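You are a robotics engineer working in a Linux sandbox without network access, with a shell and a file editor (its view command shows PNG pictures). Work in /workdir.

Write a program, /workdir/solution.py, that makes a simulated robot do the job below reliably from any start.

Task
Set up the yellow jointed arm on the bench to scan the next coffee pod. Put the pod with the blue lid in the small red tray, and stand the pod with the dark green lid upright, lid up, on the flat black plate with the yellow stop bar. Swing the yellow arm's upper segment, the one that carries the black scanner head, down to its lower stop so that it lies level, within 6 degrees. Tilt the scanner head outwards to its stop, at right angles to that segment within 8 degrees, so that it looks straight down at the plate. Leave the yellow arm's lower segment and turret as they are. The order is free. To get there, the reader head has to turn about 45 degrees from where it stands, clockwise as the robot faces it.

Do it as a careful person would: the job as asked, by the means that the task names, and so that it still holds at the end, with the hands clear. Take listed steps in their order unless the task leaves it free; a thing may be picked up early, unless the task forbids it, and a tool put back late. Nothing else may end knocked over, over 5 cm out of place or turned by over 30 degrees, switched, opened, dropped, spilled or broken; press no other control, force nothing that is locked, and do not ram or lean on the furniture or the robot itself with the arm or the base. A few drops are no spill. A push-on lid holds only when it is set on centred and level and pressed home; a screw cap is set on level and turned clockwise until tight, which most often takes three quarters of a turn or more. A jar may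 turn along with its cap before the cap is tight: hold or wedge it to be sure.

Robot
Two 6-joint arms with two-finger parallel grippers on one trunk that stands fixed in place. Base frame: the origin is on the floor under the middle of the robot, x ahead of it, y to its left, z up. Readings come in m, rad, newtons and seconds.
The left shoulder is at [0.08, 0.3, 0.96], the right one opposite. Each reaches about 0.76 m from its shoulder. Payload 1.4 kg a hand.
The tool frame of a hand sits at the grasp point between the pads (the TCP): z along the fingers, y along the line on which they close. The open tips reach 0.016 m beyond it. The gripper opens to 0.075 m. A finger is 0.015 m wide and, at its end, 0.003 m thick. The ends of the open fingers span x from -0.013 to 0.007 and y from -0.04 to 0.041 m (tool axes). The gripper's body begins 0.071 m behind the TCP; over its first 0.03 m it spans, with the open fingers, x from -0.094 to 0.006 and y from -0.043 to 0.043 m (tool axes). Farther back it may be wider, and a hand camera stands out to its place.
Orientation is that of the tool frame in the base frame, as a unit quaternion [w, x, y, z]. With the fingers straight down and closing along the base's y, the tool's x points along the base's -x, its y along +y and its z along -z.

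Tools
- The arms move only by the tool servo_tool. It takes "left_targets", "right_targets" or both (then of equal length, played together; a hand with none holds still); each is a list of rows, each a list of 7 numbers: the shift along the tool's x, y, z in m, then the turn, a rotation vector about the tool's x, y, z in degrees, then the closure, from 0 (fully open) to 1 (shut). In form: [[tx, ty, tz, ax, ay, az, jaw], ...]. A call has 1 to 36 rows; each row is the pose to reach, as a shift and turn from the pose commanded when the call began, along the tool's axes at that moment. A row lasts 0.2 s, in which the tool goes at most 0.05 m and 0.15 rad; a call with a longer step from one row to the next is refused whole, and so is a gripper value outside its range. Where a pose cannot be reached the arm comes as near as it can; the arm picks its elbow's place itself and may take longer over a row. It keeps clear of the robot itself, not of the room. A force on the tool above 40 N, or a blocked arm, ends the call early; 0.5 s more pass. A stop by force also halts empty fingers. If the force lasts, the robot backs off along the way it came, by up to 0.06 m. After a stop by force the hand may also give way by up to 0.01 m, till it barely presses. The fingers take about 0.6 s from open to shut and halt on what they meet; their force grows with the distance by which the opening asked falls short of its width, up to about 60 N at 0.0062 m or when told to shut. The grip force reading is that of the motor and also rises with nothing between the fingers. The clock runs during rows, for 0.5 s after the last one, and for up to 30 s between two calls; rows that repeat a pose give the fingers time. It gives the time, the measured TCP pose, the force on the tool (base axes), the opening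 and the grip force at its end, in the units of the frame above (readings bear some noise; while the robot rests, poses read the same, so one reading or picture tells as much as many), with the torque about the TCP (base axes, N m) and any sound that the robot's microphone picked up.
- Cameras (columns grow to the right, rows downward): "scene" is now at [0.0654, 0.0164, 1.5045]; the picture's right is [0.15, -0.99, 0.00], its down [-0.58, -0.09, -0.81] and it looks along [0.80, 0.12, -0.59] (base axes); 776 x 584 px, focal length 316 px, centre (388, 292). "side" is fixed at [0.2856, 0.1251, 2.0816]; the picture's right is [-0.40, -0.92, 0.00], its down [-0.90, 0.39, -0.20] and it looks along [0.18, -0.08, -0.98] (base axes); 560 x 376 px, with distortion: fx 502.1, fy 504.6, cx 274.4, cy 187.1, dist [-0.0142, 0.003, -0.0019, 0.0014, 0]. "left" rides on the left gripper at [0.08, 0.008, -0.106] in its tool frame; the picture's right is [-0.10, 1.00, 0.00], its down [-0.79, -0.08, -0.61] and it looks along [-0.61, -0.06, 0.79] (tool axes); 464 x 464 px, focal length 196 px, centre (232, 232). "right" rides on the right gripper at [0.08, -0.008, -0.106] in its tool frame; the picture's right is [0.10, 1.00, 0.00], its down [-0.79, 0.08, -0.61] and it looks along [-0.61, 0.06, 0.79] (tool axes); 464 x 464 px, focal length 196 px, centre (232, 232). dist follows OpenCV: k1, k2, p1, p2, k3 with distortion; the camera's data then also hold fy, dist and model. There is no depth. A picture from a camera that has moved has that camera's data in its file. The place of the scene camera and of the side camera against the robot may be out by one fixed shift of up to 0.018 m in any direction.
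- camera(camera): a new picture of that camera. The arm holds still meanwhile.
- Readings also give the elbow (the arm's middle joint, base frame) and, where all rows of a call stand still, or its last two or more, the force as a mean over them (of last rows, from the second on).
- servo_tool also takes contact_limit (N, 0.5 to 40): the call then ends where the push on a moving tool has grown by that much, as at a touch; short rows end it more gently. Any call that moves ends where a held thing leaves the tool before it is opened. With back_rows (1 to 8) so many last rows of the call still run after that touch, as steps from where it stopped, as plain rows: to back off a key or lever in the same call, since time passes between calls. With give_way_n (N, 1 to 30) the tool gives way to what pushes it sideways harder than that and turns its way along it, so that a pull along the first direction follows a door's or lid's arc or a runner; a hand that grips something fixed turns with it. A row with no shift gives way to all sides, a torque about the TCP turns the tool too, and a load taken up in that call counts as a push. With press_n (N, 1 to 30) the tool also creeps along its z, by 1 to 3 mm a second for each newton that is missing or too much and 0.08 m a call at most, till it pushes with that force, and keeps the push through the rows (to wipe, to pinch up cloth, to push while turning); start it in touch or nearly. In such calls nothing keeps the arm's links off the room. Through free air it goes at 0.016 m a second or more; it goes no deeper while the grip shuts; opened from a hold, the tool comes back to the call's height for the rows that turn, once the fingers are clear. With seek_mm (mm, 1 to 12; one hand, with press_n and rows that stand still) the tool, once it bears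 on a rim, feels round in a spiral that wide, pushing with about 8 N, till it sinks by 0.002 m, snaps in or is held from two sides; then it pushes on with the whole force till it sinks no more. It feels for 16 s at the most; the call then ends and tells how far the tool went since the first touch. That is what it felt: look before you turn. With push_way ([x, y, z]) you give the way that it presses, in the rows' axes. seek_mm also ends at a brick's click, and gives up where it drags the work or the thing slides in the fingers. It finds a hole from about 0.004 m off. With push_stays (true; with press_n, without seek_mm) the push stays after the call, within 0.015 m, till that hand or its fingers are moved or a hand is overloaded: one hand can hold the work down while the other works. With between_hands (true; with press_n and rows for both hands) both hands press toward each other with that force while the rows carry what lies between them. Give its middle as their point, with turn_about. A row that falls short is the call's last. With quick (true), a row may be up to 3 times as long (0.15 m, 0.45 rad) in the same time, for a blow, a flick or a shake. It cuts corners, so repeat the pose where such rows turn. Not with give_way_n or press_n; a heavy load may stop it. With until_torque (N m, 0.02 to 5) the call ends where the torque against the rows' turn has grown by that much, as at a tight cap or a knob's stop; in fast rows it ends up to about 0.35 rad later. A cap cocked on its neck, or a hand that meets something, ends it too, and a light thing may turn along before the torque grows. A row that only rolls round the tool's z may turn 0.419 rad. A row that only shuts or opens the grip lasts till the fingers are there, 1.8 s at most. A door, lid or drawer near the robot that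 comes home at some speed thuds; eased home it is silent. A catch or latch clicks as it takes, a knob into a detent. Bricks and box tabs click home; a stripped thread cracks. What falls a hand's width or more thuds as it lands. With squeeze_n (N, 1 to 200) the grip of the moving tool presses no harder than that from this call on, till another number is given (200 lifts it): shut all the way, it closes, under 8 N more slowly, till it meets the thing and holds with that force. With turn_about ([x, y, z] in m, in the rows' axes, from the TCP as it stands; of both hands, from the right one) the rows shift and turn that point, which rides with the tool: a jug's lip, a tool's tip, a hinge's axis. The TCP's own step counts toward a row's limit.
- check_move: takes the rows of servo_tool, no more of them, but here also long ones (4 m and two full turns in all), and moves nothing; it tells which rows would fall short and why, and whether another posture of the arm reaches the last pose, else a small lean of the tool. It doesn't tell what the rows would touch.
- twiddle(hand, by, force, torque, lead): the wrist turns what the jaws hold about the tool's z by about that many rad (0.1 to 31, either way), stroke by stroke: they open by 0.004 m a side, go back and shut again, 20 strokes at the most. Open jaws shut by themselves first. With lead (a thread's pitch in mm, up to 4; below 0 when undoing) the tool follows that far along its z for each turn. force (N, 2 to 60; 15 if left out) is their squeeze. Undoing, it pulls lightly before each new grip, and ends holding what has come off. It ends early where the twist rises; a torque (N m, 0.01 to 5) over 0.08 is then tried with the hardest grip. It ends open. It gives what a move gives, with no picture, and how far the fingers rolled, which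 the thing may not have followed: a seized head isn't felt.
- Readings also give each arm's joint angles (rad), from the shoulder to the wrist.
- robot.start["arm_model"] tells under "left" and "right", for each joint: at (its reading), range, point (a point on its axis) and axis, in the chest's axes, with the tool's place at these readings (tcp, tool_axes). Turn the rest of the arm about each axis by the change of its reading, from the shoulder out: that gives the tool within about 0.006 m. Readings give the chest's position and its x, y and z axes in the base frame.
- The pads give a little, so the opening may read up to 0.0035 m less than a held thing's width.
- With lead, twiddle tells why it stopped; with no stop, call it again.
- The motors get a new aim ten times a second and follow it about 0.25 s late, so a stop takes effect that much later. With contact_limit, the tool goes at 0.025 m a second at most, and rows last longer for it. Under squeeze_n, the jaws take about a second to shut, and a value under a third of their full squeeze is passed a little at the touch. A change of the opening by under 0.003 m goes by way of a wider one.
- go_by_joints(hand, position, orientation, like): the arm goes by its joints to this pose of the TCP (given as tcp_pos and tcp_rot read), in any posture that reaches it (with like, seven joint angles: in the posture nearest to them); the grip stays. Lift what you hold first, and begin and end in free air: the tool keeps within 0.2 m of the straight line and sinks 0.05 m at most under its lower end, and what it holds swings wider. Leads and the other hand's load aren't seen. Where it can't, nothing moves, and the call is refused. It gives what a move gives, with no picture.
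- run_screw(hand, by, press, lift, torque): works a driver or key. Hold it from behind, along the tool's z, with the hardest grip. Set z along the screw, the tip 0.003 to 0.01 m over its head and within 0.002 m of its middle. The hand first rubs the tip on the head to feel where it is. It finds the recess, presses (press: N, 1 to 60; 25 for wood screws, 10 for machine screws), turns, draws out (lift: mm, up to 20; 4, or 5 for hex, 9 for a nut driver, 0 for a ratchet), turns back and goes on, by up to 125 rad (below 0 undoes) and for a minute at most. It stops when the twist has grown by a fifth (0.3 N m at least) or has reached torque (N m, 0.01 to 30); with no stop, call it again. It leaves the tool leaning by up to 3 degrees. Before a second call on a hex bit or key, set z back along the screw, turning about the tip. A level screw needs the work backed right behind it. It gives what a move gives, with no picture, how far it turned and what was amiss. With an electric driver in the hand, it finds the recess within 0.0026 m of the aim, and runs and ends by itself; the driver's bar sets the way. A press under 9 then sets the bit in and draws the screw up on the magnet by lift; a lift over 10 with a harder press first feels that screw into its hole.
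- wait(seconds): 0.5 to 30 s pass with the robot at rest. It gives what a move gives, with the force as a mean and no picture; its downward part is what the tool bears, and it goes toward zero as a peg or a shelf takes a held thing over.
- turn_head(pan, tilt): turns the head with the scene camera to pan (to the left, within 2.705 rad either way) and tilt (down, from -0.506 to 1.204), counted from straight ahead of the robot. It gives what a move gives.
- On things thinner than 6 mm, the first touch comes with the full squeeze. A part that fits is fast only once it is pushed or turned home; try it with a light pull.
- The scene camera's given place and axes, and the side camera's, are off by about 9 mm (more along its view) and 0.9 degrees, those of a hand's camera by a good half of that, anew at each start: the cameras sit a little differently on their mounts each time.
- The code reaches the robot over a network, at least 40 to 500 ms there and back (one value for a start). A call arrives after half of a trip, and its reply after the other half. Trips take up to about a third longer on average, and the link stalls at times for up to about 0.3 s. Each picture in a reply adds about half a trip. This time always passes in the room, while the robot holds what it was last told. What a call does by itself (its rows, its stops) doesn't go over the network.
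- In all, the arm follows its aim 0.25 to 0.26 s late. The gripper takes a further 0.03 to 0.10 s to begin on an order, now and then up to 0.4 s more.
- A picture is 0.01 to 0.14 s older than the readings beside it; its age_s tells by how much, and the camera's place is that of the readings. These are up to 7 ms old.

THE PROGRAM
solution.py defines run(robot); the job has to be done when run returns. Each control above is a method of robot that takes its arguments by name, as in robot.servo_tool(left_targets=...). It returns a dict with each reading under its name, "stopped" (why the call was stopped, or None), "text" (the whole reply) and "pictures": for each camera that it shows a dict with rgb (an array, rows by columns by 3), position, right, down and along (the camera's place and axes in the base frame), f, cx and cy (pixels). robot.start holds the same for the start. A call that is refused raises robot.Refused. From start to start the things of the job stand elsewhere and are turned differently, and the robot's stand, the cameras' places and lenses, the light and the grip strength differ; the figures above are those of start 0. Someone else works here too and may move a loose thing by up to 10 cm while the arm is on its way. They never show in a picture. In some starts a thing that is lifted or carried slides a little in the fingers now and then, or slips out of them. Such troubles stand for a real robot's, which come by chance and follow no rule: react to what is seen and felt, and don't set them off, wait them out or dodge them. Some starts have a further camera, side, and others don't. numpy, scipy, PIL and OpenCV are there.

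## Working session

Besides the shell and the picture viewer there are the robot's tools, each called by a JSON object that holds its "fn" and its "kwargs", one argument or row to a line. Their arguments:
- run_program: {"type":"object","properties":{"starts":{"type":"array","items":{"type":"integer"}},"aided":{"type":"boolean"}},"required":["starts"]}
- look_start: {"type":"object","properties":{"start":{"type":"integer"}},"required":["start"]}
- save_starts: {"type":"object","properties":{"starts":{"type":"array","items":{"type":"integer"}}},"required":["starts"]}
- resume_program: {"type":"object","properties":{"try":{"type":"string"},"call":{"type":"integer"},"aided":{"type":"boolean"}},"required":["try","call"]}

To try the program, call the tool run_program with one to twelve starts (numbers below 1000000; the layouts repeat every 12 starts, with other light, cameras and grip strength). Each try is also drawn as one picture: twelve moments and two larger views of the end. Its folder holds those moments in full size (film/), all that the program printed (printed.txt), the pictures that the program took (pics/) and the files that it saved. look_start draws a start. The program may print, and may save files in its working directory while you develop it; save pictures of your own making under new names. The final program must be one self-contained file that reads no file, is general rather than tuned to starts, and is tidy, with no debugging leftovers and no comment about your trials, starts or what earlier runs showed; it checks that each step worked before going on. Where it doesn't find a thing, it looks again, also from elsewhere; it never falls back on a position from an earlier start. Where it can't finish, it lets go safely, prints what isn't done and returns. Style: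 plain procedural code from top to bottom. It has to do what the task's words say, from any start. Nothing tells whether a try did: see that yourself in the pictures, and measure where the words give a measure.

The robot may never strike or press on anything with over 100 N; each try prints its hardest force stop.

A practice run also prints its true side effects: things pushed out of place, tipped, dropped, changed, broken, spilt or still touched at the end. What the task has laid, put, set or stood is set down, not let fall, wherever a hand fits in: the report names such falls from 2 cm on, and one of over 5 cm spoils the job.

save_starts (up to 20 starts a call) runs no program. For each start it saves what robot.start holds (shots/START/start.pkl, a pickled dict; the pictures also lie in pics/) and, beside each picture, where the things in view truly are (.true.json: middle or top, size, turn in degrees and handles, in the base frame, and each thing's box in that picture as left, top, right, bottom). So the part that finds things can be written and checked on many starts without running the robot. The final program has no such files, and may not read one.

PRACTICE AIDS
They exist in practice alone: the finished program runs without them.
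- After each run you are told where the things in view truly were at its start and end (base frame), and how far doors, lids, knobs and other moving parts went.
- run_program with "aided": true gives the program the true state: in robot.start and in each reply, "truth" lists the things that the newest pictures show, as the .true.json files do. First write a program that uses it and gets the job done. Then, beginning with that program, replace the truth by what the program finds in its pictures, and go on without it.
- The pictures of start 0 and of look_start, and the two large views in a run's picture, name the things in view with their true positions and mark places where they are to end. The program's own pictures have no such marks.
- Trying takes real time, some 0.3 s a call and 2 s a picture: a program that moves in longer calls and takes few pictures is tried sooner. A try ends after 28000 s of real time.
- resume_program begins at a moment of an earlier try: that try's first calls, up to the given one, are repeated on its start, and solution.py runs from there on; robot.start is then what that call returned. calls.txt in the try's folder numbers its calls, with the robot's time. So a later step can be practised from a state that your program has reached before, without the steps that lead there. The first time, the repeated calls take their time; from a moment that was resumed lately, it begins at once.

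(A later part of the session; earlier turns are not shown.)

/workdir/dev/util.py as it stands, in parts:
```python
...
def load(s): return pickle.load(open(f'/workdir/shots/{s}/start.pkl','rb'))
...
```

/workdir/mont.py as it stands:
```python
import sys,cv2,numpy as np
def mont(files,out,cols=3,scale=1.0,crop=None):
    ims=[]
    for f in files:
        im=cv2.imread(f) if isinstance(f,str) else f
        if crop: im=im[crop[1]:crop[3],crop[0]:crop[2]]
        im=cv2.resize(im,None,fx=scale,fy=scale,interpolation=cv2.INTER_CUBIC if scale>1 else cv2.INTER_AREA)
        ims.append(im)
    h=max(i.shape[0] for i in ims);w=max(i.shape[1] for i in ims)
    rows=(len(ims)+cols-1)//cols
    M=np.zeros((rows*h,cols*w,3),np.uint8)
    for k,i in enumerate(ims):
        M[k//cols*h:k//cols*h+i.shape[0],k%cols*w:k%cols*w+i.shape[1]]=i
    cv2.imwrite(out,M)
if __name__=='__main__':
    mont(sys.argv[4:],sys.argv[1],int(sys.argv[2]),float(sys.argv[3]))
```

```bash
cd /workdir && cat src/g_pods.py src/h_arm.py src/x_run.py src/y_debug.py
```

```text
# ---- The pods.

GRIP_DEPTH, SQUEEZE = 0.008, 15.0


def hover(pose):
    return pose[0] + 0.05 * Z - 0.02 * unit(pose[1][:, 2] * [1, 1, 0]), pose[1]


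def get_bearings(job, hand):
    """Before a hand's first job: show its camera the plate and the foot, from well clear of both."""
    if hand in job["mount"] and job["error"][hand]["mean"].any():
        return True
    set_jaw(job, hand, OPEN)
    y, heading, tilt = (0.3, -20, 35) if hand == "left" else (0.17, 10, 40)
    for dx, dz, swing in ((0, 0, 0), (-0.02, 0.03, -15), (0.02, 0.02, 15)):
        pose = np.array([-0.14 + dx, y, BENCH + 0.18 + dz]), aim(heading + swing, tilt)
        if go(job, hand, pose, 0.05) and hand_view(job, hand)["tied"]:
            return True
    return False


def ways_to_hold(job, hand, tilt, point, width, without):
    """The room at each heading with the TCP at a point, and above it."""
    blocks, shape, ways = obstacles(job, without), hand_spheres(width), []
    for heading in range(-110, 111, 10):
        pose = point, aim(heading, tilt)
        gap = room(job, hand, pose, shape, blocks)
        if gap > 0.003:
            ways.append((min(gap, room(job, hand, hover(pose), shape, blocks) - 0.003, 0.017), heading))
    return ways


def goal_spots(job, colour):
    """Where the pod's foot may go, the best first."""
    if colour == "blue":
        centre, axes = job["tray"]
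        return [centre + (TRAY_FLOOR - BENCH) * Z + along * axes[:, 0] for along in (0, -0.03, 0.03)]
    return [PLATE + [dx, dy, 0] for dx, dy in ((0, 0), (-0.02, -0.015), (-0.02, 0.015))]


def plan_transfer(job, colour):
    """The hand, and the poses to take the pod and to set it down, that leave the most room; or None."""
    grip = job["pods"][colour]["centre"] + (POD_HEIGHT / 2 - GRIP_DEPTH) * Z
    best, plan = -np.inf, None
    for hand in SIDE:
        for tilt in range(20, 56, 5):
            takes = ways_to_hold(job, hand, tilt, grip, OPEN, [colour])
            for rank, spot in enumerate(goal_spots(job, colour) if takes else []):
                point = spot + (POD_HEIGHT - GRIP_DEPTH) * Z
                for gap_there, there in ways_to_hold(job, hand, tilt, point, 0.06, [colour]):
                    for gap_here, here in takes:
                        score = (min(gap_here, gap_there) + 0.3 * (gap_here + gap_there) - 0.002 * (rank > 0) - 1e-4 * abs(tilt - 35)
                                 - 4e-5 * (abs(here - there) + abs(here + 30 * SIDE[hand]) + abs(there + 30 * SIDE[hand])) + 0.002 * (hand in job["mount"]))
                        if score > best and min(gap_here, gap_there) > 0.003:
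                            best, plan = score, (hand, (grip, aim(here, tilt)), (point, aim(there, tilt)))
                            told = hand, tilt, here, there, rank, gap_here * 1000, gap_there * 1000
    note("plan", colour, *(told if plan else ["none"]))
    return plan


def look_at_pod(job, hand, colour):
    """Place the pod anew from the hand's camera. How far it was from where it was thought to be; None if it isn't there."""
    view, before = hand_view(job, hand), job["pods"][colour]["centre"]
    pod = view["tied"] and find_standing_pods(job, view, before, (0.03, 0.03)).get(colour)
    if not pod:
        return None
    job["pods"][colour] = pod
    return np.linalg.norm(pod["centre"] - before)


def holding(job, hand):
    return 0.03 < opening(job, hand) < 0.058


def withdraw(job, hand, width=OPEN):
    set_jaw(job, hand, width, squeeze_n=200)
    move(job, hand, [hover(hand_pose(job, hand))], 0.012)
    set_jaw(job, hand, OPEN)


def take_pod(job, hand, colour, rot):
    """Look from above, line up and grip the pod by its rim. The spheres that it fills in the tool frame, or None."""
    def grip():
        return job["pods"][colour]["centre"] + (POD_HEIGHT / 2 - GRIP_DEPTH) * Z, rot

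    for extra in (0.04, 0.0):
        pos = hover(grip())[0] + extra * (Z - 0.5 * unit(rot[:, 2] * [1, 1, 0]))
        if extra and room(job, hand, (pos, rot), hand_spheres(OPEN), obstacles(job)) < 0.02:
            continue
        moved = look_at_pod(job, hand, colour) if go(job, hand, (pos, rot)) else None
        if moved is None or moved > 0.01:
            return None
    above = grip()[0] + 0.028 * Z, rot
    if not (move(job, hand, [above], 0.012) and settle(job, hand, above, 0.006) and move(job, hand, [grip()], 0.008) and settle(job, hand, grip())):
        withdraw(job, hand)
        return None
    set_jaw(job, hand, 0.0, squeeze_n=SQUEEZE)
    if not holding(job, hand):
        withdraw(job, hand)
        return None
    job["taken from"] = grip()[0]
    pos, rot = hand_pose(job, hand)
    return np.r_[rot.T @ (job["pods"].pop(colour)["centre"] - pos), POD_RADIUS][None]


def put_pod(job, hand, colour, load, foot, rot):
    """Carry the held pod over a spot and stand it there."""
    pos, held = hand_pose(job, hand)
    centre, into_tray = pos + held @ load[0, :3], in_tray(job, foot)
    height = (TRAY_RIM if into_tray or in_tray(job, centre) else PLATE[2]) + 0.025

    def over(spot, level):
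        return np.r_[spot[:2], level + POD_HEIGHT / 2] - rot @ load[0, :3], rot

    lifted = pos + max(height + POD_HEIGHT / 2 - centre[2], 0) * Z, held
    if not (move(job, hand, [lifted], 0.012) and settle(job, hand, lifted, 0.008) and go(job, hand, over(foot, height), 0.012, load, 0.02)):
        return False
    view = hand_view(job, hand, load)
    if into_tray:
        tray = find_tray(view)
        note("tray shift", tray and (tray[0] - job["tray"][0]) * 1000)
        if tray is None or np.linalg.norm(tray[0] - job["tray"][0]) > 0.015:
            return False
        foot = foot + tray[0] - job["tray"][0]
    if not (holding(job, hand) and move(job, hand, [over(foot, height)], 0.012) and move(job, hand, [over(foot, foot[2])], 0.008)):
        return False
    settle(job, hand, over(foot, foot[2] - 0.001))
    job["pods"][colour] = {"centre": foot + POD_HEIGHT / 2 * Z, "axes": np.eye(3)}
    return True


def pod_in_place(job, colour):
    pod = job["pods"].get(colour)
    if pod is None:
        return False
    if colour == "blue":
        return bool(job["tray"]) and in_tray(job, pod["centre"], 0.015)
    return upright(pod) and on_plate(pod["centre"], 0.028)


def move_pod(job, colour):
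    """One go at bringing a pod to its goal."""
    plan = plan_transfer(job, colour)
    if plan and plan[0] not in job["mount"]:
        if not get_bearings(job, plan[0]):
            return
        plan = plan_transfer(job, colour)
    if not plan:
        return
    hand, take, put = plan
    park(job, other(hand))
    load = take_pod(job, hand, colour, take[1]) if get_bearings(job, hand) else None
    if load is not None:
        for pos, rot in (put, (job["taken from"], take[1])):
            if not holding(job, hand) or put_pod(job, hand, colour, load, pos - (POD_HEIGHT - GRIP_DEPTH) * Z, rot):
                break
        withdraw(job, hand, 0.062)


# ---- The yellow arm. Both joints are pushed with shut fingers. The turret turns easily away from the robot,
# so the fingers slant and drift to bear a little the other way, where its stop holds it.

def press_stroke(job, heading, tilt, arm):
    """Poses that lay the fingers' straight edge on the upper segment, arm metres from the elbow, and take it down."""
    def touch(share, gap=0.0):
        rot = aim(heading, tilt + share * (80 - tilt))
        along = turn(X, job["lift"] - share * (job["lift"] + 6))
        return ELBOW_HUB + along @ [0.002 - 0.005 * share, arm, 0.019 + gap] - rot @ [0.007, 0, -0.006], rot

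    return [touch(0, 0.022)] + [touch(share) for share in np.linspace(0, 1, 7)]


def tilt_stroke(job, heading, tilt):
    """Poses that bring the finger tips up beside the head's lower corner and swing it to right angles, from either side."""
    way, upper = np.sign(job["fold"]), turn(X, job["lift"])
    rot = aim(way * heading, tilt)

    def touch(share, offset=np.zeros(3)):
        corner = turn(X, (share - 1) * job["fold"]) @ [0.005 - 0.007 * np.sqrt(share), -way * 0.0205, -0.072]
        return wrist_hub(job["lift"]) + upper @ (corner + [0, -way * 0.008, 0.009] + offset) - rot @ [-0.015, 0, 0.013], rot

    lead_in = [touch(0, [0.004, -way * 0.018, -0.014]), touch(0, [0.004, -way * 0.014, 0])]
    return lead_in + [touch(share) for share in np.linspace(0, 1, 7)]


def drawn_back(pose, by=0.08):
    return pose[0] - by * unit(pose[1][:, 2] * [1, 1, 0]), pose[1]


def plan_stroke(job, stroke_at, choices, touched):
    """The hand and the choice, earlier ones preferred, that leave room along the stroke; or None."""
    blocks, shape, best, plan = obstacles(job, touched), hand_spheres(0.0), 0.004, None
    for hand in SIDE:
        for rank, choice in enumerate(choices):
            stroke = stroke_at(job, *choice)
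            gap = min(room(job, hand, pose, shape, blocks) for pose in [drawn_back(stroke[0])] + stroke)
            score = min(gap, 0.03) * (1 - 0.5 * rank / len(choices)) * (1.1 if hand in job["mount"] else 1)
            if score > best:
                best, plan = score, (hand, choice)
    note("stroke", str(plan), best)
    return plan


def line_up(job, stroke_at, choices, touched):
    """Bring a shut hand to face the stroke's start and look there. The hand and its stroke, or None."""
    for _ in range(3):
        plan = plan_stroke(job, stroke_at, choices, touched)
        if not plan:
            return None
        hand, stroke = plan[0], stroke_at(job, *plan[1])
        park(job, other(hand))
        if hand in job["mount"]:
            set_jaw(job, hand, 0.0, squeeze_n=SQUEEZE)
            return (hand, stroke) if go(job, hand, drawn_back(stroke[0]), 0.04) and hand_view(job, hand)["tied"] else None
        get_bearings(job, hand)
    return None


def push(job, hand, stroke, stop_within=0.0):
    """Follow a stroke against friction to its end, or to a stop near its end. The wrist is soft, so the command
    runs ahead of the hand by as much as the hand has lagged."""
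    poses = path(stroke, 0.001)
    points = np.array([pos for pos, _ in poses])
    lengths = np.r_[0, np.cumsum(np.linalg.norm(np.diff(points, axis=0), axis=1))]
    done, stalls = 0.0, 0
    for _ in range(36):
        ahead = done + min(0.012, 0.7 * (lengths[-1] - done) + 0.001)
        goal = as_read(job, hand, *poses[min(np.searchsorted(lengths, ahead), len(poses) - 1)])
        (pos, rot), (led_pos, led_rot) = read_pose(job, hand), job["command"][hand]
        rows = path([(led_pos, led_rot), (goal[0] + led_pos - pos, goal[1] @ rot.T @ led_rot)], 0.006)
        if np.linalg.norm(led_pos - pos) > 0.1 or not play(job, hand, rows):
            return
        misses = np.linalg.norm(points - hand_pose(job, hand)[0], axis=1)
        reached = lengths[np.argmin(misses)]
        note("push", reached * 1000, lengths[-1] * 1000, "off", (hand_pose(job, hand)[0] - points[np.argmin(misses)]) * 1000,
             "lead", (job["command"][hand][0] - read_pose(job, hand)[0]) * 1000, angle_between(job["command"][hand][1], read_pose(job, hand)[1]), angle_between(goal[1], read_pose(job, hand)[1]))
        stalls = stalls + 1 if reached < done + 0.002 and reached > lengths[-1] - stop_within else 0
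        if stalls == 2 or reached > lengths[-1] - 0.002 or misses.min() > 0.02:
            return
        done = max(done, reached)


def lower_segment(job):
    choices = [(heading, tilt, arm) for arm in (0.18, 0.15, 0.12) for heading, tilt in ((20, 80), (0, 80), (30, 90), (10, 90), (35, 100))]
    lined = line_up(job, press_stroke, choices, ["upper"])
    if not lined:
        return
    hand, stroke = lined
    if move(job, hand, stroke[:1], 0.015) and settle(job, hand, stroke[0], 0.004):
        push(job, hand, stroke, 0.025)
        job["lift"] = 0.0
    pos, rot = hand_pose(job, hand)
    move(job, hand, [(pos + 0.03 * Z, rot), drawn_back((pos + 0.03 * Z, rot))], 0.015)


def tilt_head(job):
    choices = [(heading, tilt) for heading in (20, 30, 12) for tilt in (110, 100, 120)]
    lined = line_up(job, tilt_stroke, choices, ["upper", "head"])
    if not lined:
        return
    (hand, stroke), way = lined, np.sign(job["fold"])
    if (settle(job, hand, drawn_back(stroke[0]), 0.004) and move(job, hand, stroke[:1], 0.012)
            and move(job, hand, stroke[1:2], 0.008) and settle(job, hand, stroke[1])):
        push(job, hand, stroke[1:])
        job["fold"] = 0.0
    pos, rot = hand_pose(job, hand)
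    clear = pos - way * 0.015 * Y - 0.008 * Z, rot
    move(job, hand, [clear, drawn_back(clear)], 0.012)


# ---- The job.

def begin(robot):
    """Draw both hands back out of the view and find the cell. The job's state, or None."""
    job = {"robot": robot, "reading": robot.start, "cell": (np.zeros(3), np.eye(3)), "jaw": dict.fromkeys(SIDE, 0.0), "mount": {},
           "pods": {}, "tray": None, "lift": 0.0, "fold": 0.0, "arm seen": False, "gaze": None}
    job["command"] = {hand: read_pose(job, hand) for hand in SIDE}
    job["error"] = {hand: {"mean": np.zeros(15), "cov": np.diag(ERROR_SPREAD ** 2), "at": job["command"][hand]} for hand in SIDE}
    for hand in SIDE:
        pos, rot = read_pose(job, hand)
        move(job, hand, [(pos + [-0.05, 0, 0.04], rot), rest_pose(job, hand)])
    for job["gaze"] in ((0.0, 0.8), (0.2, 0.7), (-0.2, 0.9), (0.0, 0.6)):
        job["reading"] = robot.turn_head(pan=job["gaze"][0], tilt=job["gaze"][1])
        job["cell"] = find_cell(picture(job, "scene"))
        if job["cell"]:
            return job
    return None


def open_steps(job):
    """What the last survey shows to be left, in the order in which it is done."""
    checks = {"put the blue pod in the tray": pod_in_place(job, "blue"),
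              "stand the green pod on the plate": pod_in_place(job, "green"),
              "lower the upper segment": job["arm seen"] and abs(job["lift"]) < 3,
              "tilt the scanner head": job["arm seen"] and abs(job["fold"]) < 4}
    return [step for step, done in checks.items() if not done]


def run(robot):
    job = begin(robot)
    if job is None:
        print("Not done: the yellow arm and its plate weren't found, so nothing was moved.")
        return
    goes = {}
    while survey(job):
        steps = [step for step in open_steps(job) if goes.get(step, 0) < 4]
        if not steps:
            break
        step = steps[0]
        note("==", step)
        goes[step] = goes.get(step, 0) + 1
        if "pod" in step:
            colour = "blue" if "blue" in step else "green"
            if colour in job["pods"] and job["tray"]:
                move_pod(job, colour)
        elif job["arm seen"] and "segment" in step:
            lower_segment(job)
        elif job["arm seen"]:
            tilt_head(job)
    left = open_steps(job)
    print("Not done: " + "; ".join(left) + "." if left else "Done.")


LOGGING = True


def note(*a):
    print(*[np.round(np.asarray(x, float), 1).tolist() if isinstance(x, (np.ndarray, list, tuple)) else round(float(x), 4) if isinstance(x, (float, np.floating)) else x for x in a], file=open("notes.txt", "a") if LOGGING else None)


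SHOWN = [0]


def show(view, outline, centre, fit):
    im = (255 * (view["rgb"][..., ::-1] / 255) ** .6 * (1 - .25 * view["hidden"][..., None] * [0, 1, 1])).astype(np.uint8).copy()
    for u, h in zip(project(view, displaced(outline[:, :3], centre, fit["move"]))[0], fit["hits"]):
        if abs(u).max() < 5000:
            cv2.circle(im, tuple((u + .5).astype(int)), 1, (0, 255, 0) if h else (255, 0, 255), -1)
    SHOWN[0] += 1
    cv2.imwrite("fit%02d.jpg" % SHOWN[0], im)
```

```bash
cd /workdir && cat runs/006_start0/notes.txt | cut -c1-190 | head -150; ls runs/006_start0 runs/006_start0/pics | head -80
```

```text
play left 8 [2.3, -1.0, 1.9] 0.075 None
play right 7 [0.3, 1.3, -2.0] 0.075 None
cell 117 127
scene 117 127 [-2.6, -2.3, 16.7]
tray 47 48
arm 30.1 0.83 43.4 0.6
lid [-53.1, 93.6, 845.0] 0.66 24 -0.02 0.02
lid [7.8, 270.4, 847.9] 0.58 24 0.18 0.04
== put the blue pod in the tray
plan blue left 20 -30 -20 0 17.0 9.9822
play left 4 [1.0, -0.3, 0.7] 0.075 None
go left [-140.0, 300.0, 980.0] tries 0 lack 0.0 ends [111.0, 74.0]
play left 8 [-2.0, 2.6, -1.5] 0.075 None
fingers 64 [0.8, 3.1, 15.0]
hand left 159 181 [14.1, 3.1, -14.8] [4.7, 3.5, -1.4] sd [0.8, 1.3, 1.2]
plan blue left 25 -30 -20 0 17.0 9.521
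go left [-26.9, 290.4, 929.9] tries 0 lack 0.0 ends [77.0, 44.0]
play left 6 [-0.7, -0.9, -0.9] 0.075 None
hand left 146 164 [-1.8, -3.1, 4.6] [0.1, 0.3, -0.1] sd [0.5, 0.5, 0.5]
lid [6.8, 270.9, 848.7] 0.87 24 0.34 0.09
go left [-10.5, 280.9, 890.7] tries 0 lack 0.0 ends [41.0, 29.0]
play left 3 [-3.2, 1.2, 0.0] 0.075 None
hand left 138 158 [-0.3, -2.4, 0.3] [0.0, -0.1, -0.2] sd [0.3, 0.3, 0.4]
lid [6.5, 271.0, 848.8] 0.87 24 0.38 0.11
play left 4 [-5.8, 2.4, -0.8] 0.075 None
settle [-3.4, 2.2, 2.6]
play left 5 [0.1, -0.6, 1.5] 0.075 None
play left 2 [-1.7, 1.0, 2.5] 0.075 None
settle [-0.1, 0.3, -1.2]
play left 4 [-0.9, 0.6, 1.6] 0.0483 None
play left 8 [0.7, -0.4, -2.5] 0.0483 None
play left 2 [0.5, -0.4, -1.2] 0.0483 None
settle [1.1, -0.2, 1.0]
go left [102.3, 430.6, 911.7] tries 0 lack 0.0 ends [48.0, -67.0]
play left 11 [-0.4, -0.8, 0.2] 0.0483 None
hand left 12 69 [-3.1, 8.0, -9.8] [3.1, -0.0, -0.1] sd [3.7, 1.7, 2.9]
tray 10 26
tray shift None
play left 4 [-15.5, 2.6, -3.7] 0.0483 None
settle [-14.0, -22.1, 6.9]
play left 4 [-13.2, 0.6, -3.2] 0.0621 None
play left 7 [6.7, -0.9, 0.3] 0.0621 None
play left 4 [4.6, -1.1, -0.3] 0.075 None
go left [-243.3, 456.3, 990.0] tries 0 lack 0.0 ends [63.0, 98.0]
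play left 12 [3.0, -0.4, 1.1] 0.075 None
scene 117 127 [-2.1, -2.4, 16.9]
tray 47 48
arm 30.0 0.83 43.2 0.6
lid [-53.0, 93.6, 845.0] 0.67 24 -0.02 0.02
scene 116 127 [-2.9, -4.3, 16.3]
tray 46 48
arm 29.9 0.83 43.4 0.6
lid [-53.2, 93.5, 845.0] 0.58 24 -0.02 0.02
scene 119 127 [0.7, -1.2, 17.8]
tray 48 48
arm 30.0 0.82 43.3 0.56
lid [-53.6, 93.5, 845.0] 0.72 24 -0.03 0.03
== put the blue pod in the tray
scene 114 127 [-0.3, -3.1, 16.9]
tray 48 48
arm 30.0 0.82 42.2 0.6
lid [-53.4, 93.5, 845.0] 0.68 24 -0.02 0.02
scene 118 127 [-2.8, -4.4, 16.4]
tray 47 48
arm 29.9 0.83 43.3 0.61
lid [-53.0, 93.5, 845.0] 0.58 24 -0.03 0.02
scene 117 127 [0.4, -1.2, 18.2]
tray 48 48
arm 30.0 0.83 43.5 0.63
lid [-53.5, 93.5, 845.0] 0.72 24 -0.02 0.03
== put the blue pod in the tray
scene 117 127 [-1.8, -1.9, 17.2]
tray 48 48
arm 30.0 0.83 43.1 0.58
lid [-53.4, 93.5, 845.0] 0.66 24 -0.02 0.02
scene 116 127 [-3.1, -4.7, 16.5]
tray 48 48
arm 29.9 0.83 43.5 0.59
lid [-53.1, 93.6, 844.9] 0.58 24 -0.02 0.01
scene 116 127 [0.6, -1.3, 17.7]
tray 47 48
arm 30.0 0.82 43.5 0.57
lid [-53.3, 93.5, 845.0] 0.71 24 -0.02 0.03
== put the blue pod in the tray
scene 115 127 [-1.9, -1.8, 17.7]
tray 47 48
arm 30.0 0.83 43.9 0.61
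lid [-53.2, 93.5, 845.0] 0.66 24 -0.02 0.02
scene 116 127 [-3.2, -4.6, 16.6]
tray 48 48
arm 29.9 0.83 43.4 0.59
lid [-53.2, 93.6, 844.9] 0.58 24 -0.02 0.01
scene 118 127 [0.5, -1.3, 18.0]
tray 47 48
arm 30.0 0.82 43.2 0.59
lid [-53.4, 93.6, 845.0] 0.72 24 -0.02 0.03
== stand the green pod on the plate
plan green left 35 -60 -60 0 16.869 17.0
go left [-73.4, 128.2, 927.0] tries 0 lack 0.0 ends [96.0, 35.0]
play left 14 [-4.0, 2.6, -0.1] 0.075 None
hand left 49 53 [-1.6, 1.8, -0.4] [-0.6, -0.8, 0.1] sd [2.2, 1.6, 1.5]
lid [-53.9, 94.1, 845.6] 0.9 24 -0.05 0.29
go left [-63.9, 111.4, 887.6] tries 1 lack 0.0 ends [28.0, 28.0]
play left 5 [-5.1, 3.6, -1.1] 0.075 None
hand left 49 51 [2.2, 0.4, -0.1] [-0.1, -0.1, 0.3] sd [1.4, 1.2, 1.0]
lid [-53.9, 94.1, 845.5] 0.87 24 -0.1 0.19
play left 4 [-5.4, 5.6, 0.0] 0.075 None
settle [-26.8, -16.2, 2.8]
play left 4 [-4.1, 3.6, -0.2] 0.075 None
play left 7 [3.1, -1.9, -0.2] 0.075 None
play left 4 [3.1, -2.0, 0.0] 0.075 None
go left [-243.3, 456.3, 990.0] tries 0 lack 0.0 ends [23.0, 102.0]
play left 15 [0.0, -0.4, -2.3] 0.075 None
scene 119 127 [-0.1, -2.4, 17.7]
tray 45 48
arm 29.9 0.82 42.8 0.6
lid [-53.2, 93.5, 845.0] 0.66 24 -0.02 0.02
scene 116 127 [-2.6, -4.8, 16.5]
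tray 48 48
arm 29.9 0.83 43.0 0.6
lid [-53.1, 93.3, 845.0] 0.58 24 -0.02 0.01
scene 119 127 [0.1, -1.6, 17.7]
tray 48 48
arm 30.0 0.82 43.2 0.59
lid [-53.4, 93.6, 845.0] 0.71 24 -0.02 0.03
== stand the green pod on the plate
plan green left 35 -60 -60 0 17.0 17.0
go left [-73.4, 128.3, 927.0] tries 0 lack 0.0 ends [100.0, 40.0]
play left 14 [-2.9, 3.6, -0.1] 0.075 None
hand left 50 54 [-1.9, -0.4, -0.2] [0.0, 0.1, -0.2] sd [1.7, 1.5, 1.4]
lid [-53.9, 94.1, 845.6] 0.89 24 -0.06 0.29
go left [-63.9, 111.4, 887.6] tries 0 lack 0.0 ends [31.0, 29.0]
play left 3 [-0.8, 0.2, 1.7] 0.075 None
hand left 49 52 [-0.1, -1.1, -0.0] [0.1, -0.2, 0.0] sd [1.3, 1.1, 1.0]
lid [-53.9, 94.1, 845.5] 0.87 24 -0.08 0.24
play left 4 [-3.3, 3.9, 0.0] 0.075 None
settle [-27.1, -15.4, 3.5]
play left 4 [-4.1, 3.8, 0.0] 0.075 None
play left 7 [3.1, -2.1, 0.1] 0.075 None
play left 4 [2.7, -2.7, -0.2] 0.075 None
go left [-243.3, 456.3, 990.0] tries 0 lack 0.0 ends [24.0, 102.0]
play left 15 [0.7, -0.2, -2.0] 0.075 None
scene 116 127 [-1.3, -2.7, 16.7]
tray 48 48
arm 30.0 0.83 43.1 0.58
lid [-53.3, 93.5, 845.0] 0.67 24 -0.02 0.02
scene 121 127 [-3.0, -4.7, 16.6]
tray 48 48
arm 29.9 0.83 43.5 0.59
lid [-53.1, 93.5, 845.0] 0.58 24 -0.03 0.01
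runs/006_start0:
calls.txt
film
film.png
fit01.jpg
fit02.jpg
fit03.jpg
fit04.jpg
fit05.jpg
fit06.jpg
fit07.jpg
fit08.jpg
fit09.jpg
fit10.jpg
fit11.jpg
fit12.jpg
fit13.jpg
fit14.jpg
fit15.jpg
fit16.jpg
notes.txt
pics
printed.txt
solution.py

runs/006_start0/pics:
000_left.json
000_left.png
000_right.json
000_right.png
000_scene.json
000_scene.png
000_side.json
000_side.png
005_scene.json
005_scene.png
006_scene.json
006_scene.png
010_left.json
010_left.png
012_left.json
012_left.png
015_left.json
015_left.png
025_left.json
025_left.png
033_scene.json
033_scene.png
035_scene.json
035_scene.png
037_scene.json
037_scene.png
039_scene.json
039_scene.png
041_scene.json
041_scene.png
043_scene.json
043_scene.png
045_scene.json
045_scene.png
047_scene.json
047_scene.png
049_scene.json
049_scene.png
051_scene.json
051_scene.png
053_scene.json
053_scene.png
055_scene.json
055_scene.png
058_left.json
058_left.png
060_left.json
060_left.png
069_scene.json
069_scene.png
071_scene.json
071_scene.png
073_scene.json
073_scene.png
```

```bash
cd /workdir && sed -n 20,70p runs/006_start0/calls.txt | cut -c1-260; cat runs/006_start0/printed.txt; for s in 2 7 10; do echo == $s; grep -n -A22 "== stand the green" runs/006_start$s/notes.txt | head -34 | cut -c1-170; done
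```

```text
20 37.4 s camera
21 39.9 s servo_tool
22 41.8 s servo_tool
23 44.1 s servo_tool
24 46.0 s servo_tool
25 49.2 s servo_tool
26 49.7 s camera
27 52.1 s turn_head
28 52.5 s camera
29 55.2 s turn_head
30 55.6 s camera
31 58.1 s turn_head
32 58.4 s camera
33 61.1 s turn_head
34 61.5 s camera
35 64.5 s turn_head
36 64.8 s camera
37 67.7 s turn_head
38 68.0 s camera
39 70.8 s turn_head
40 71.1 s camera
41 74.1 s turn_head
42 74.5 s camera
43 77.3 s turn_head
44 77.7 s camera
45 80.5 s turn_head
46 80.8 s camera
47 83.8 s turn_head
48 84.1 s camera
49 91.0 s servo_tool
50 91.3 s camera
51 94.5 s servo_tool
52 94.8 s camera
53 97.6 s servo_tool
54 99.3 s servo_tool
55 101.5 s servo_tool
56 103.2 s servo_tool
57 107.1 s servo_tool
58 108.5 s turn_head
59 108.8 s camera
60 111.7 s turn_head
61 112.0 s camera
62 114.8 s turn_head
63 115.2 s camera
64 121.7 s servo_tool
65 122.0 s camera
66 124.4 s servo_tool
67 124.8 s camera
68 127.5 s servo_tool
69 129.2 s servo_tool
70 131.4 s servo_tool
Not done: put the blue pod in the tray; stand the green pod on the plate.
== 2
53:== stand the green pod on the plate
54-plan green right 40 0 20 0 17.0 17.0
55-play right 4 [1.0, 0.5, -0.3] 0.075 None
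56-go right [-140.0, 170.0, 980.0] tries 0 lack 0.0 ends [110.0, 91.0]
57-play right 13 [-3.7, -2.6, -2.0] 0.075 None
58-fingers 61 [14.6, 0.9, -0.8]
59-hand right 182 186 [-6.1, -6.5, 6.6] [-1.1, -4.0, 0.7] sd [0.7, 1.1, 0.8]
60-plan green right 35 0 20 0 17.0 17.0
61-go right [55.5, 128.1, 886.9] tries 8 lack 0.0 ends [86.0, 20.0]
62-play right 10 [-8.0, -4.0, -0.7] 0.075 None
63-hand right 49 50 [-0.1, -2.6, -0.0] [-0.5, -0.3, -0.0] sd [1.0, 0.7, 0.4]
64-lid [74.7, 128.1, 845.4] 0.9 24 0.0 0.27
65-play right 4 [-8.5, -3.2, -1.4] 0.075 None
66-play right 2 [-2.5, -2.6, 1.5] 0.075 None
67-settle [0.9, -0.2, 3.3]
68-play right 4 [3.0, 2.1, 1.0] 0.075 None
69-play right 2 [4.8, 2.5, 0.4] 0.075 None
70-play right 2 [-1.4, -0.5, -0.9] 0.075 None
71-play right 2 [-5.6, -2.1, -0.3] 0.075 None
72-settle [3.0, 0.6, 7.2]
73-play right 4 [-5.4, -2.2, -0.8] 0.075 None
74-play right 6 [7.1, 2.3, -0.5] 0.075 None
75-play right 4 [6.3, 2.8, -0.1] 0.075 None
--
83:== stand the green pod on the plate
84-plan green right 35 0 20 0 17.0 17.0
85-go right [55.6, 128.1, 886.9] tries 54 lack 0.0 ends [113.0, 20.0]
86-play right 20 [-8.6, -3.4, -1.3] 0.075 None
87-hand right 49 50 [-0.0, -0.7, -0.0] [-0.0, -0.0, -0.1] sd [0.8, 0.6, 0.3]
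88-lid [74.9, 128.1, 845.3] 0.89 24 -0.0 0.26
89-play right 4 [-8.4, -3.3, -1.0] 0.075 None
90-play right 2 [-7.2, -3.0, -0.4] 0.075 None
91-settle [0.4, 0.3, 1.8]
92-play right 4 [3.0, 2.2, 1.7] 0.075 None
== 7
54:== stand the green pod on the plate
55-plan green right 45 30 30 0 17.0 17.0
56-play right 4 [1.1, 1.2, 0.6] 0.075 None
57-go right [-140.0, 170.0, 980.0] tries 0 lack 0.0 ends [107.0, 91.0]
58-play right 12 [-6.7, -3.6, -3.3] 0.075 None
59-fingers 62 [6.9, 4.6, -1.4]
60-hand right 178 206 [-8.7, -4.8, 0.7] [-0.9, -0.5, 0.5] sd [0.7, 1.0, 0.9]
61-plan green right 40 30 30 0 17.0 17.0
62-go right [-20.6, 170.3, 926.9] tries 0 lack 0.0 ends [89.0, 46.0]
63-play right 6 [-6.7, -2.7, -2.5] 0.075 None
64-hand right 100 147 [0.9, -2.5, -1.6] [0.2, -0.4, 0.1] sd [0.7, 0.5, 0.4]
65-lid [14.6, 190.5, 844.4] 0.87 24 -0.02 0.26
66-go right [-2.7, 180.5, 886.4] tries 0 lack 0.0 ends [44.0, 29.0]
67-play right 3 [-7.3, -2.3, -0.9] 0.075 None
68-hand right 56 114 [-0.6, 0.7, 0.5] [-0.1, -0.0, -0.1] sd [0.8, 0.5, 0.5]
69-go right [-364.9, -56.4, 990.0] tries 0 lack 0.0 ends [31.0, 106.0]
70-play right 16 [2.2, 2.2, 0.8] 0.075 None
71-scene 115 127 [-2.5, -7.0, 13.1]
72-tray 47 48
73-arm 30.1 0.84 44.0 0.78
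74-lid [45.1, 129.8, 844.9] 0.89 24 -0.04 0.19
75-lid [0.1, 406.8, 849.9] 0.82 24 0.24 0.11
76:== stand the green pod on the plate
77-plan green right 40 -10 20 0 17.0 17.0
78-go right [5.7, 136.8, 926.9] tries 34 lack 0.0 ends [110.0, 24.0]
79-play right 21 [-7.2, -2.3, -1.8] 0.075 None
80-hand right 60 60 [-1.3, -3.3, -0.1] [-0.3, 0.3, -0.3] sd [1.2, 1.0, 0.5]
81-lid [45.6, 129.8, 844.4] 0.87 24 -0.02 0.24
82-go right [26.0, 133.3, 886.4] tries 0 lack 0.0 ends [25.0, 29.0]
83-play right 3 [-7.8, -2.3, -2.0] 0.075 None
84-hand right 58 58 [0.3, 0.1, 0.1] [-0.0, 0.2, 0.0] sd [0.6, 0.6, 0.3]
85-lid [44.9, 129.9, 844.8] 0.84 24 -0.03 0.15
86-play right 4 [-8.8, -3.2, -0.1] 0.075 None
87-play right 2 [-12.6, -3.1, -1.7] 0.075 None
== 10
52:== stand the green pod on the plate
53-plan green left 50 -60 -30 0 8.5365 17.0
54-go left [15.3, 133.6, 927.0] tries 0 lack 0.0 ends [113.0, 43.0]
55-play left 18 [-7.4, 4.0, -1.1] 0.0746 None
56-hand left 48 55 [-6.3, -13.1, 4.2] [-0.7, 0.7, -1.0] sd [1.7, 1.9, 1.3]
57-lid [35.3, 99.0, 845.0] 0.85 24 -0.06 0.2
58-go left [25.3, 116.4, 887.0] tries 0 lack 0.0 ends [57.0, 28.0]
59-play left 3 [-7.7, 4.9, -0.3] 0.0746 None
60-hand left 47 55 [-0.2, -2.1, 0.3] [-0.0, 0.0, -0.2] sd [1.2, 1.5, 0.7]
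61-lid [35.2, 99.6, 845.1] 0.69 24 -0.1 0.03
62-play left 4 [-1.0, 1.2, 0.6] 0.0746 None
63-play left 2 [-7.3, 4.6, -0.8] 0.0746 None
64-settle [-2.7, 0.6, -3.5]
65-play left 4 [-0.7, -0.6, 1.3] 0.0746 None
66-play left 2 [1.5, -0.4, 1.0] 0.0746 None
67-play left 2 [-6.3, 3.0, 0.6] 0.0746 None
68-play left 2 [2.7, -2.3, 0.5] 0.0746 None
69-settle [-0.2, 0.0, -2.7]
70-play left 4 [-7.0, 4.1, -0.2] 0.0477 None
71-play left 4 [3.2, -1.9, 1.3] 0.0477 None
72-play left 2 [4.4, -2.5, -1.8] 0.0473 None
73-settle [-6.3, 4.1, -26.4]
74-play left 2 [0.3, -0.1, 0.5] 0.0473 None
--
95:== stand the green pod on the plate
96-plan green left 55 -70 -20 0 9.3959 17.0
97-go left [22.0, 134.8, 926.9] tries 0 lack 0.0 ends [110.0, 49.0]
98-play left 18 [-14.4, 5.9, -1.9] 0.075 None
99-hand left 49 57 [-0.0, 0.5, -0.1] [-0.0, -0.0, -0.1] sd [1.1, 1.6, 1.0]
100-lid [35.5, 98.2, 845.4] 0.87 24 -0.05 0.2
101-go left [28.6, 117.0, 887.4] tries 0 lack 0.0 ends [49.0, 30.0]
102-play left 3 [-6.5, 3.0, -0.4] 0.075 None
103-hand left 48 55 [-0.5, -1.3, 0.4] [-0.1, 0.1, -0.4] sd [1.0, 1.5, 0.6]
104-lid [35.7, 97.7, 845.2] 0.61 24 -0.13 0.03
```

```bash
cd /workdir && cat dev/lib.py dev/util.py dev/s3.py; cat tools_list.py | head -30; ls runs; ls dev
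```

```text
import sys,glob; sys.path.insert(0,'/workdir/dev')
from util import *
for f in sorted(glob.glob('/workdir/src/[a-y]_*.py')): exec(compile(open(f).read(),f,'exec'))
np.set_printoptions(precision=1,suppress=True,linewidth=170)
def draw(v,o,centre=np.zeros(3),move=np.zeros(6),hits=None,sc=1,im=None):
    if im is None:
        im=(255*(v['rgb'][...,::-1]/255)**.6*(1-.25*v['hidden'][...,None]*[0,1,1])).astype(np.uint8)
        im=cv2.resize(im,None,fx=sc,fy=sc,interpolation=cv2.INTER_CUBIC)
    for k,u in enumerate(project(v,displaced(o[:,:3],centre,move))[0]):
        if abs(u).max()<5000: cv2.circle(im,tuple(((u+.5)*sc).astype(int)),1 if sc<2 else 2,(0,255,0) if hits is None or hits[k] else (255,0,255),-1)
    return im
LOGGING=False
import json,pickle,glob,numpy as np,cv2,sys
sys.path.insert(0,'/workdir')
from mont import mont
def load(s): return pickle.load(open(f'/workdir/shots/{s}/start.pkl','rb'))
def truth(s):
    th={}
    for f in glob.glob(f'/workdir/shots/{s}/pics/*.true.json'):
        for t in json.load(open(f))['things']:
            th[t['name']+('_top' if 'top' in t else '')]=t
    return th
def proj(c,P):
    P=np.asarray(P,float)-np.asarray(c['position'])
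    z=P@np.asarray(c['along'])
    return np.stack([c['cx']+c['f']*(P@np.asarray(c['right']))/z,c['cy']+c.get('fy',c['f'])*(P@np.asarray(c['down']))/z],-1)
def ray(c,uv):
    uv=np.asarray(uv,float)
    return ((uv[...,0:1]-c['cx'])/c['f'])*np.asarray(c['right'])+((uv[...,1:2]-c['cy'])/c.get('fy',c['f']))*np.asarray(c['down'])+np.asarray(c['along'])
def runpic(run,name):
    c=json.load(open(f'{run}/pics/{name}.json')); c['rgb']=cv2.imread(f'{run}/pics/{name}.png')[...,::-1].copy()
    for k in('position','right','down','along'): c[k]=np.array(c[k])
    return c
def crop(c,uv,r,scale):
    im=cv2.copyMakeBorder(c['rgb'][...,::-1],r,r,r,r,cv2.BORDER_CONSTANT)
    u,v=int(uv[0]),int(uv[1])
    return cv2.resize(im[v:v+2*r,u:u+2*r],None,fx=scale,fy=scale,interpolation=cv2.INTER_CUBIC)
def gridcrop(c,box,scale,step=10,gamma=0.7):
    l,t,r,b=box
    im=c['rgb'][t:b,l:r,::-1]
    im=(255*(im/255.)**gamma).astype(np.uint8)
    im=cv2.resize(im,None,fx=scale,fy=scale,interpolation=cv2.INTER_CUBIC)
    for u in range((l//step+1)*step,r,step):
        x=int((u-l+0.5)*scale); cv2.line(im,(x,0),(x,8),(0,255,255),1)
        if u%(2*step)==0: cv2.putText(im,str(u),(x-12,20),0,0.4,(0,255,255),1)
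    for v in range((t//step+1)*step,b,step):
        y=int((v-t+0.5)*scale); cv2.line(im,(0,y),(8,y),(0,255,255),1)
        if v%(2*step)==0: cv2.putText(im,str(v),(10,y+4),0,0.4,(0,255,255),1)
    return im
exec(open('/workdir/dev/lib.py').read())
import time
def mkjob(s):
    d=load(s);t=truth(s);T=np.array(t['yellow arm turret']['pivot'])*[1,1,0]
    job=dict(reading=d,cell=(T,np.eye(3)),error={h:{'mean':np.zeros(15)} for h in SIDE},lift=30,fold=45,mount={})
    job['tray']=(np.array(t['reject tray']['centre'])-T)*[1,1,0]+BENCH*Z,turn(Z,(t['reject tray']['yaw'])%180-90)
    job['pods']={c:dict(centre=np.array(t[n]['centre'])-T,axes=np.eye(3)) for c,n in(('green','coffee pod'),('blue','rejected decaf pod'))}
    return job
if __name__=='__main__':
  for s in range(12):
    job=mkjob(s);t0=time.time();print('==',s,job['cell'][0]*1000)
    plan_transfer(job,'blue');job['pods']['blue']['centre']=job['tray'][0]+0.027*Z;plan_transfer(job,'green')
    plan_stroke(job,press_stroke,[(heading, tilt, arm) for arm in (0.18, 0.15, 0.12) for heading, tilt in ((20, 80), (0, 80), (30, 90), (10, 90), (35, 100))],['upper']);job['lift']=0
    plan_stroke(job,tilt_stroke,[(heading, tilt) for heading in (30, 20, 10) for tilt in (110, 100, 120)],['upper','head'])
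import json,pickle,numpy as np,glob,os
for s in range(20):
    d=pickle.load(open(f'shots/{s}/start.pkl','rb'))
    th={}
    for f in glob.glob(f'shots/{s}/pics/*.true.json'):
        for t in json.load(open(f))['things']:
            th[t['name']+('_top' if 'top' in t else '')]=t
    print('==',s,list(d['pictures']),d['head pan, tilt'] if 'head pan, tilt' in d else None,d['left_tcp_pos'],d['right_tcp_pos'],d['chest position'], d['pictures']['scene']['f'],d['pictures']['left']['f'])
    if s<13:
      for n,t in sorted(th.items()):
        if 'flap' in n or 'leak test b' in n or 'catch' in n: continue
        print('   ',n,{k:v for k,v in t.items() if k not in('name','box','moves')})
002_start3
003_start4
003_start8
004_start3
005_start3
006_start0
006_start10
006_start2
006_start7
base0.py
bundle.py
bundle2.py
calib.pkl
calib.py
cell.py
fing.py
fing2.py
kin.py
lib.py
m1.py
m2.py
m3.py
mov.py
s1.py
s2.py
s3.py
t1.py
t2.py
t3.py
util.py
vis.py
```

```bash
cd /workdir && sed -n 72,110p runs/006_start10/notes.txt | cut -c1-170; echo; sed -n 86,110p runs/006_start7/notes.txt | cut -c1-170; python3 - <<'E'
import pickle,json
d=pickle.load(open('shots/0/start.pkl','rb'))
print(json.dumps(d['arm_model'],default=lambda x:x.tolist())[:2500])
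E
cat dev/kin.py | head -60
```

```text
play left 2 [4.4, -2.5, -1.8] 0.0473 None
settle [-6.3, 4.1, -26.4]
play left 2 [0.3, -0.1, 0.5] 0.0473 None
settle [1.2, -1.0, 1.9]
go left [35.0, 100.0, 861.8] tries 0 lack 0.0 ends [-51.0, 12.0]
play left 2 [7.0, -4.1, -0.5] 0.0473 None
hand left 23 26 [-2.6, -0.7, 1.5] [0.1, -0.2, -0.1] sd [1.7, 1.7, 1.0]
play left 2 [4.4, -1.9, -0.6] 0.0473 None
play left 5 [2.0, -1.3, 0.4] 0.0473 None
play left 2 [-4.5, 2.3, 1.1] 0.0473 None
play left 2 [-1.8, 1.0, -0.5] 0.0473 None
play left 2 [6.8, -4.3, 1.5] 0.0473 None
settle [2.1, -1.6, -1.7]
play left 4 [0.1, -0.2, 0.4] 0.0623 None
play left 6 [3.7, -4.0, -1.8] 0.0623 None
play left 4 [-1.3, 1.4, 0.1] 0.075 None
go left [-294.5, 525.0, 990.0] tries 0 lack 0.0 ends [14.0, 105.0]
play left 19 [0.7, -1.6, -1.0] 0.075 None
scene 124 127 [-2.3, 8.5, 6.4]
tray 48 48
arm 30.0 0.84 44.4 0.65
lid [35.6, 97.2, 844.9] 0.86 24 -0.04 0.15
lid [9.2, 433.9, 849.9] 0.84 24 0.27 0.14
== stand the green pod on the plate
plan green left 55 -70 -20 0 9.3959 17.0
go left [22.0, 134.8, 926.9] tries 0 lack 0.0 ends [110.0, 49.0]
play left 18 [-14.4, 5.9, -1.9] 0.075 None
hand left 49 57 [-0.0, 0.5, -0.1] [-0.0, -0.0, -0.1] sd [1.1, 1.6, 1.0]
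lid [35.5, 98.2, 845.4] 0.87 24 -0.05 0.2
go left [28.6, 117.0, 887.4] tries 0 lack 0.0 ends [49.0, 30.0]
play left 3 [-6.5, 3.0, -0.4] 0.075 None
hand left 48 55 [-0.5, -1.3, 0.4] [-0.1, 0.1, -0.4] sd [1.0, 1.5, 0.6]
lid [35.7, 97.7, 845.2] 0.61 24 -0.13 0.03
play left 4 [-6.8, 4.4, 0.8] 0.075 None
play left 2 [-3.4, 2.3, -0.4] 0.075 None
play left 2 [-6.9, 3.5, 0.3] 0.075 None
settle [-0.5, 0.7, -0.4]
play left 5 [0.5, 0.5, 1.2] 0.075 None
play left 3 [-9.4, 5.7, 1.2] 0.075 None

play right 4 [-8.8, -3.2, -0.1] 0.075 None
play right 2 [-12.6, -3.1, -1.7] 0.075 None
settle [0.4, 0.6, 1.0]
play right 4 [3.4, 1.2, 0.2] 0.075 None
play right 2 [-11.9, -3.2, 0.8] 0.075 None
play right 2 [0.9, 0.4, 0.3] 0.075 None
settle [0.6, 0.8, 1.3]
play right 4 [1.3, 1.1, 1.2] 0.0481 None
play right 4 [1.6, 1.9, 0.0] 0.0481 None
settle [-1.4, 0.8, -4.2]
go right [0.5, 295.9, 865.2] tries 0 lack 0.0 ends [19.0, 8.0]
play right 10 [-6.9, -4.1, -0.5] 0.0481 None
hand right 52 70 [-1.7, 7.4, 3.2] [-0.2, 0.3, 0.2] sd [1.1, 0.5, 0.5]
play right 2 [-7.8, -5.2, 0.3] 0.0481 None
play right 5 [8.5, 4.9, 0.9] 0.0481 None
play right 2 [2.0, 1.1, -0.4] 0.0481 None
play right 2 [0.9, 0.8, 0.2] 0.0481 None
play right 2 [-5.5, -4.6, -0.7] 0.0481 None
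settle [-1.4, -0.3, 4.4]
play right 4 [2.9, 2.0, 0.8] 0.0622 None
play right 6 [7.3, 2.6, -0.5] 0.0622 None
play right 4 [-3.3, -1.5, -1.2] 0.075 None
go right [-364.9, -56.4, 990.0] tries 0 lack 0.0 ends [24.0, 100.0]
play right 18 [1.8, 0.7, 0.8] 0.075 None
scene 115 127 [-2.2, -6.7, 13.4]
{"left": {"at": [-0.00559, 0.46042, 0.0, 1.60169, 1.0842, 1.56329, -0.00454], "range": [[-2.58309, 3.01942], [-1.53589, 2.05949], [0.0, 0.0], [0.03491, 3.05433], [-1.53589, 1.53589], [0.03491, 3.10669], [-2.05949, 2.05949]], "point": [[0.06, 0.3, -0.0409], [0.08, 0.3001, 0.0], [0.08, 0.3001, 0.0], [0.1973, 0.3007, 0.2365], [0.4416, 0.3021, 0.1738], [0.4808, 0.3023, 0.0996], [0.4411, 0.3019, 0.0645]], "axis": [[0.0, 0.0, -1.0], [-0.0056, 1.0, 0.0], [0.0, 0.0, 0.0], [-0.0056, 1.0, 0.0], [-0.0056, 1.0, 0.0], [1.0, 0.0056, -0.0048], [0.0047, 0.0076, 1.0]], "slides": [false, false, false, false, false, false, false], "tcp": [0.3965, 0.3008, -0.0663], "tool_axes": [[-1.0, -0.0009, 0.0047], [-0.001, 1.0, -0.0076], [-0.0047, -0.0076, -1.0]]}, "right": {"at": [0.00489, 0.1391, 0.0, 2.06455, 0.93201, 1.58162, -0.00419], "range": [[-2.58309, 3.01942], [-1.53589, 2.05949], [0.0, 0.0], [0.03491, 3.05433], [-1.53589, 1.53589], [0.03491, 3.10669], [-2.05949, 2.05949]], "point": [[0.06, -0.3, -0.0409], [0.08, -0.2999, 0.0], [0.08, -0.2999, 0.0], [0.1166, -0.2997, 0.2614], [0.3497, -0.2986, 0.1649], [0.3896, -0.2984, 0.0912], [0.3503, -0.299, 0.0556]], "axis": [[0.0, 0.0, 1.0], [-0.0049, 1.0, 0.0], [0.0, 0.0, 0.0], [-0.0049, 1.0, 0.0], [-0.0049, 1.0, 0.0], [-1.0, -0.0049, -0.0059], [0.006, -0.0107, -0.9999]], "slides": [false, false, false, false, false, false, false], "tcp": [0.3071, -0.3008, -0.0756], "tool_axes": [[-0.9999, -0.009, -0.0059], [-0.009, 0.9999, -0.0108], [0.006, -0.0107, -0.9999]]}}
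BENCH = 0.8
SIDE = {"left": 1.0, "right": -1.0}
POD_HEIGHT, POD_RADIUS = 0.045, 0.025
PLATE = np.array([0.0, 0.295, BENCH + 0.003])
SHOULDER_HUB = np.array([0.0, 0.0, BENCH + 0.13])
LOWER = np.array([0.0, np.sin(np.radians(10)), np.cos(np.radians(10))])
ELBOW_HUB = SHOULDER_HUB + 0.26 * LOWER
FINGER = np.array([[0.005, 0.002, 0.014], [-0.011, 0.002, 0.014], [0.004, 0.003, 0.0], [-0.02, 0.003, 0.0],
                   [0.004, 0.011, -0.02], [-0.034, 0.009, -0.02], [0.004, 0.02, -0.04], [-0.05, 0.018, -0.04],
                   [0.004, 0.024, -0.058], [-0.045, 0.024, -0.058], [-0.092, 0.024, -0.058],
                   [0.004, 0.024, -0.07], [-0.092, 0.024, -0.07]])
BODY = np.array([[x, y, z, 0.006] for x in (0.0, -0.045, -0.088) for y in (-0.04, 0.0, 0.04) for z in (-0.077, -0.09)]
                + [[-0.045, 0, z, 0.032] for z in (-0.115, -0.14, -0.17)]
                + [[0.02, 0, -0.115, 0.009], [0.05, 0, -0.115, 0.011], [0.088, 0, -0.116, 0.022]])


def aim(heading, tilt, roll=0.0):
    """Tool axes: fingers down, then tilted forward, then swung to the heading."""
    return turn(Z, heading) @ turn(Y, -tilt) @ np.diag([-1.0, 1.0, -1.0]) @ turn(Z, roll)


def arm_posture(hand, pos, rot):
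    """Spheres along the arm for a TCP pose in the base frame, and the reach to spare (m)."""
    wrist = pos + rot @ [-0.0446, 0.0, -0.166]
    foot = np.array([0.06, 0.3 * SIDE[hand], 0.96])
    out = unit((wrist - foot) * [1, 1, 0])
    pitch_axis = np.array([-out[1], out[0], 0.0])
    tool = rot[:, 2]
    sideways = tool @ pitch_axis
    link = unit(tool - sideways * pitch_axis)
    yaw_axis = (link @ out) * Z - link[2] * out
    shoulder, knuckle = foot + 0.02 * out, wrist - 0.074 * link
    far = np.linalg.norm(knuckle - shoulder)
    along = (knuckle - shoulder) / far
    near = min((far ** 2 + 0.264 ** 2 - 0.252 ** 2) / (2 * far), 0.264)
    elbow = shoulder + near * along + np.sqrt(0.264 ** 2 - near ** 2) * ((along @ out) * Z - along[2] * out)
    forearm = knuckle - elbow
    pitch = np.arctan2(link @ out, -link[2]) - np.arctan2(forearm @ out, -forearm[2]) + 0.24
    roll = np.arccos(np.clip(-rot[:, 0] @ yaw_axis, -1, 1))
    lean = np.arctan2((elbow - shoulder) @ out, (elbow - shoulder)[2])
    angles = min(1.53 - abs(pitch), 1.4 - abs(np.arcsin(np.clip(sideways, -1, 1))), 2.05 - roll, 1.3 + lean, out[0])
    spare = min(0.516 - far, far - 0.12, 0.1 * angles)
    centres = np.array([wrist + 0.06 * yaw_axis, wrist - 0.035 * link] + [knuckle - k * forearm for k in np.linspace(0, 1, 6)])
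    return np.c_[centres, [0.04, 0.04, 0.04, 0.035, 0.035, 0.04, 0.045, 0.05]], spare


def block(centre, half, axes=np.eye(3), rounded=False):
    """An obstacle: a box, or a cylinder about the third of its axes."""
    return np.r_[centre, half, np.ravel(axes), rounded]


def segment_axes(degrees):
    return turn(X, degrees)


def fixtures(lift):
    """The yellow arm and its fixed neighbours in the cell frame, the upper segment raised by lift degrees."""
    upper, lower, across = turn(X, lift), turn(X, 80), turn(Y, 90)
    return [block([0.03, 0, BENCH + 0.004], [0.1, 0.07, 0.005]),
            block([0.092, 0, BENCH + 0.019], [0.03, 0.064, 0.019]),
```

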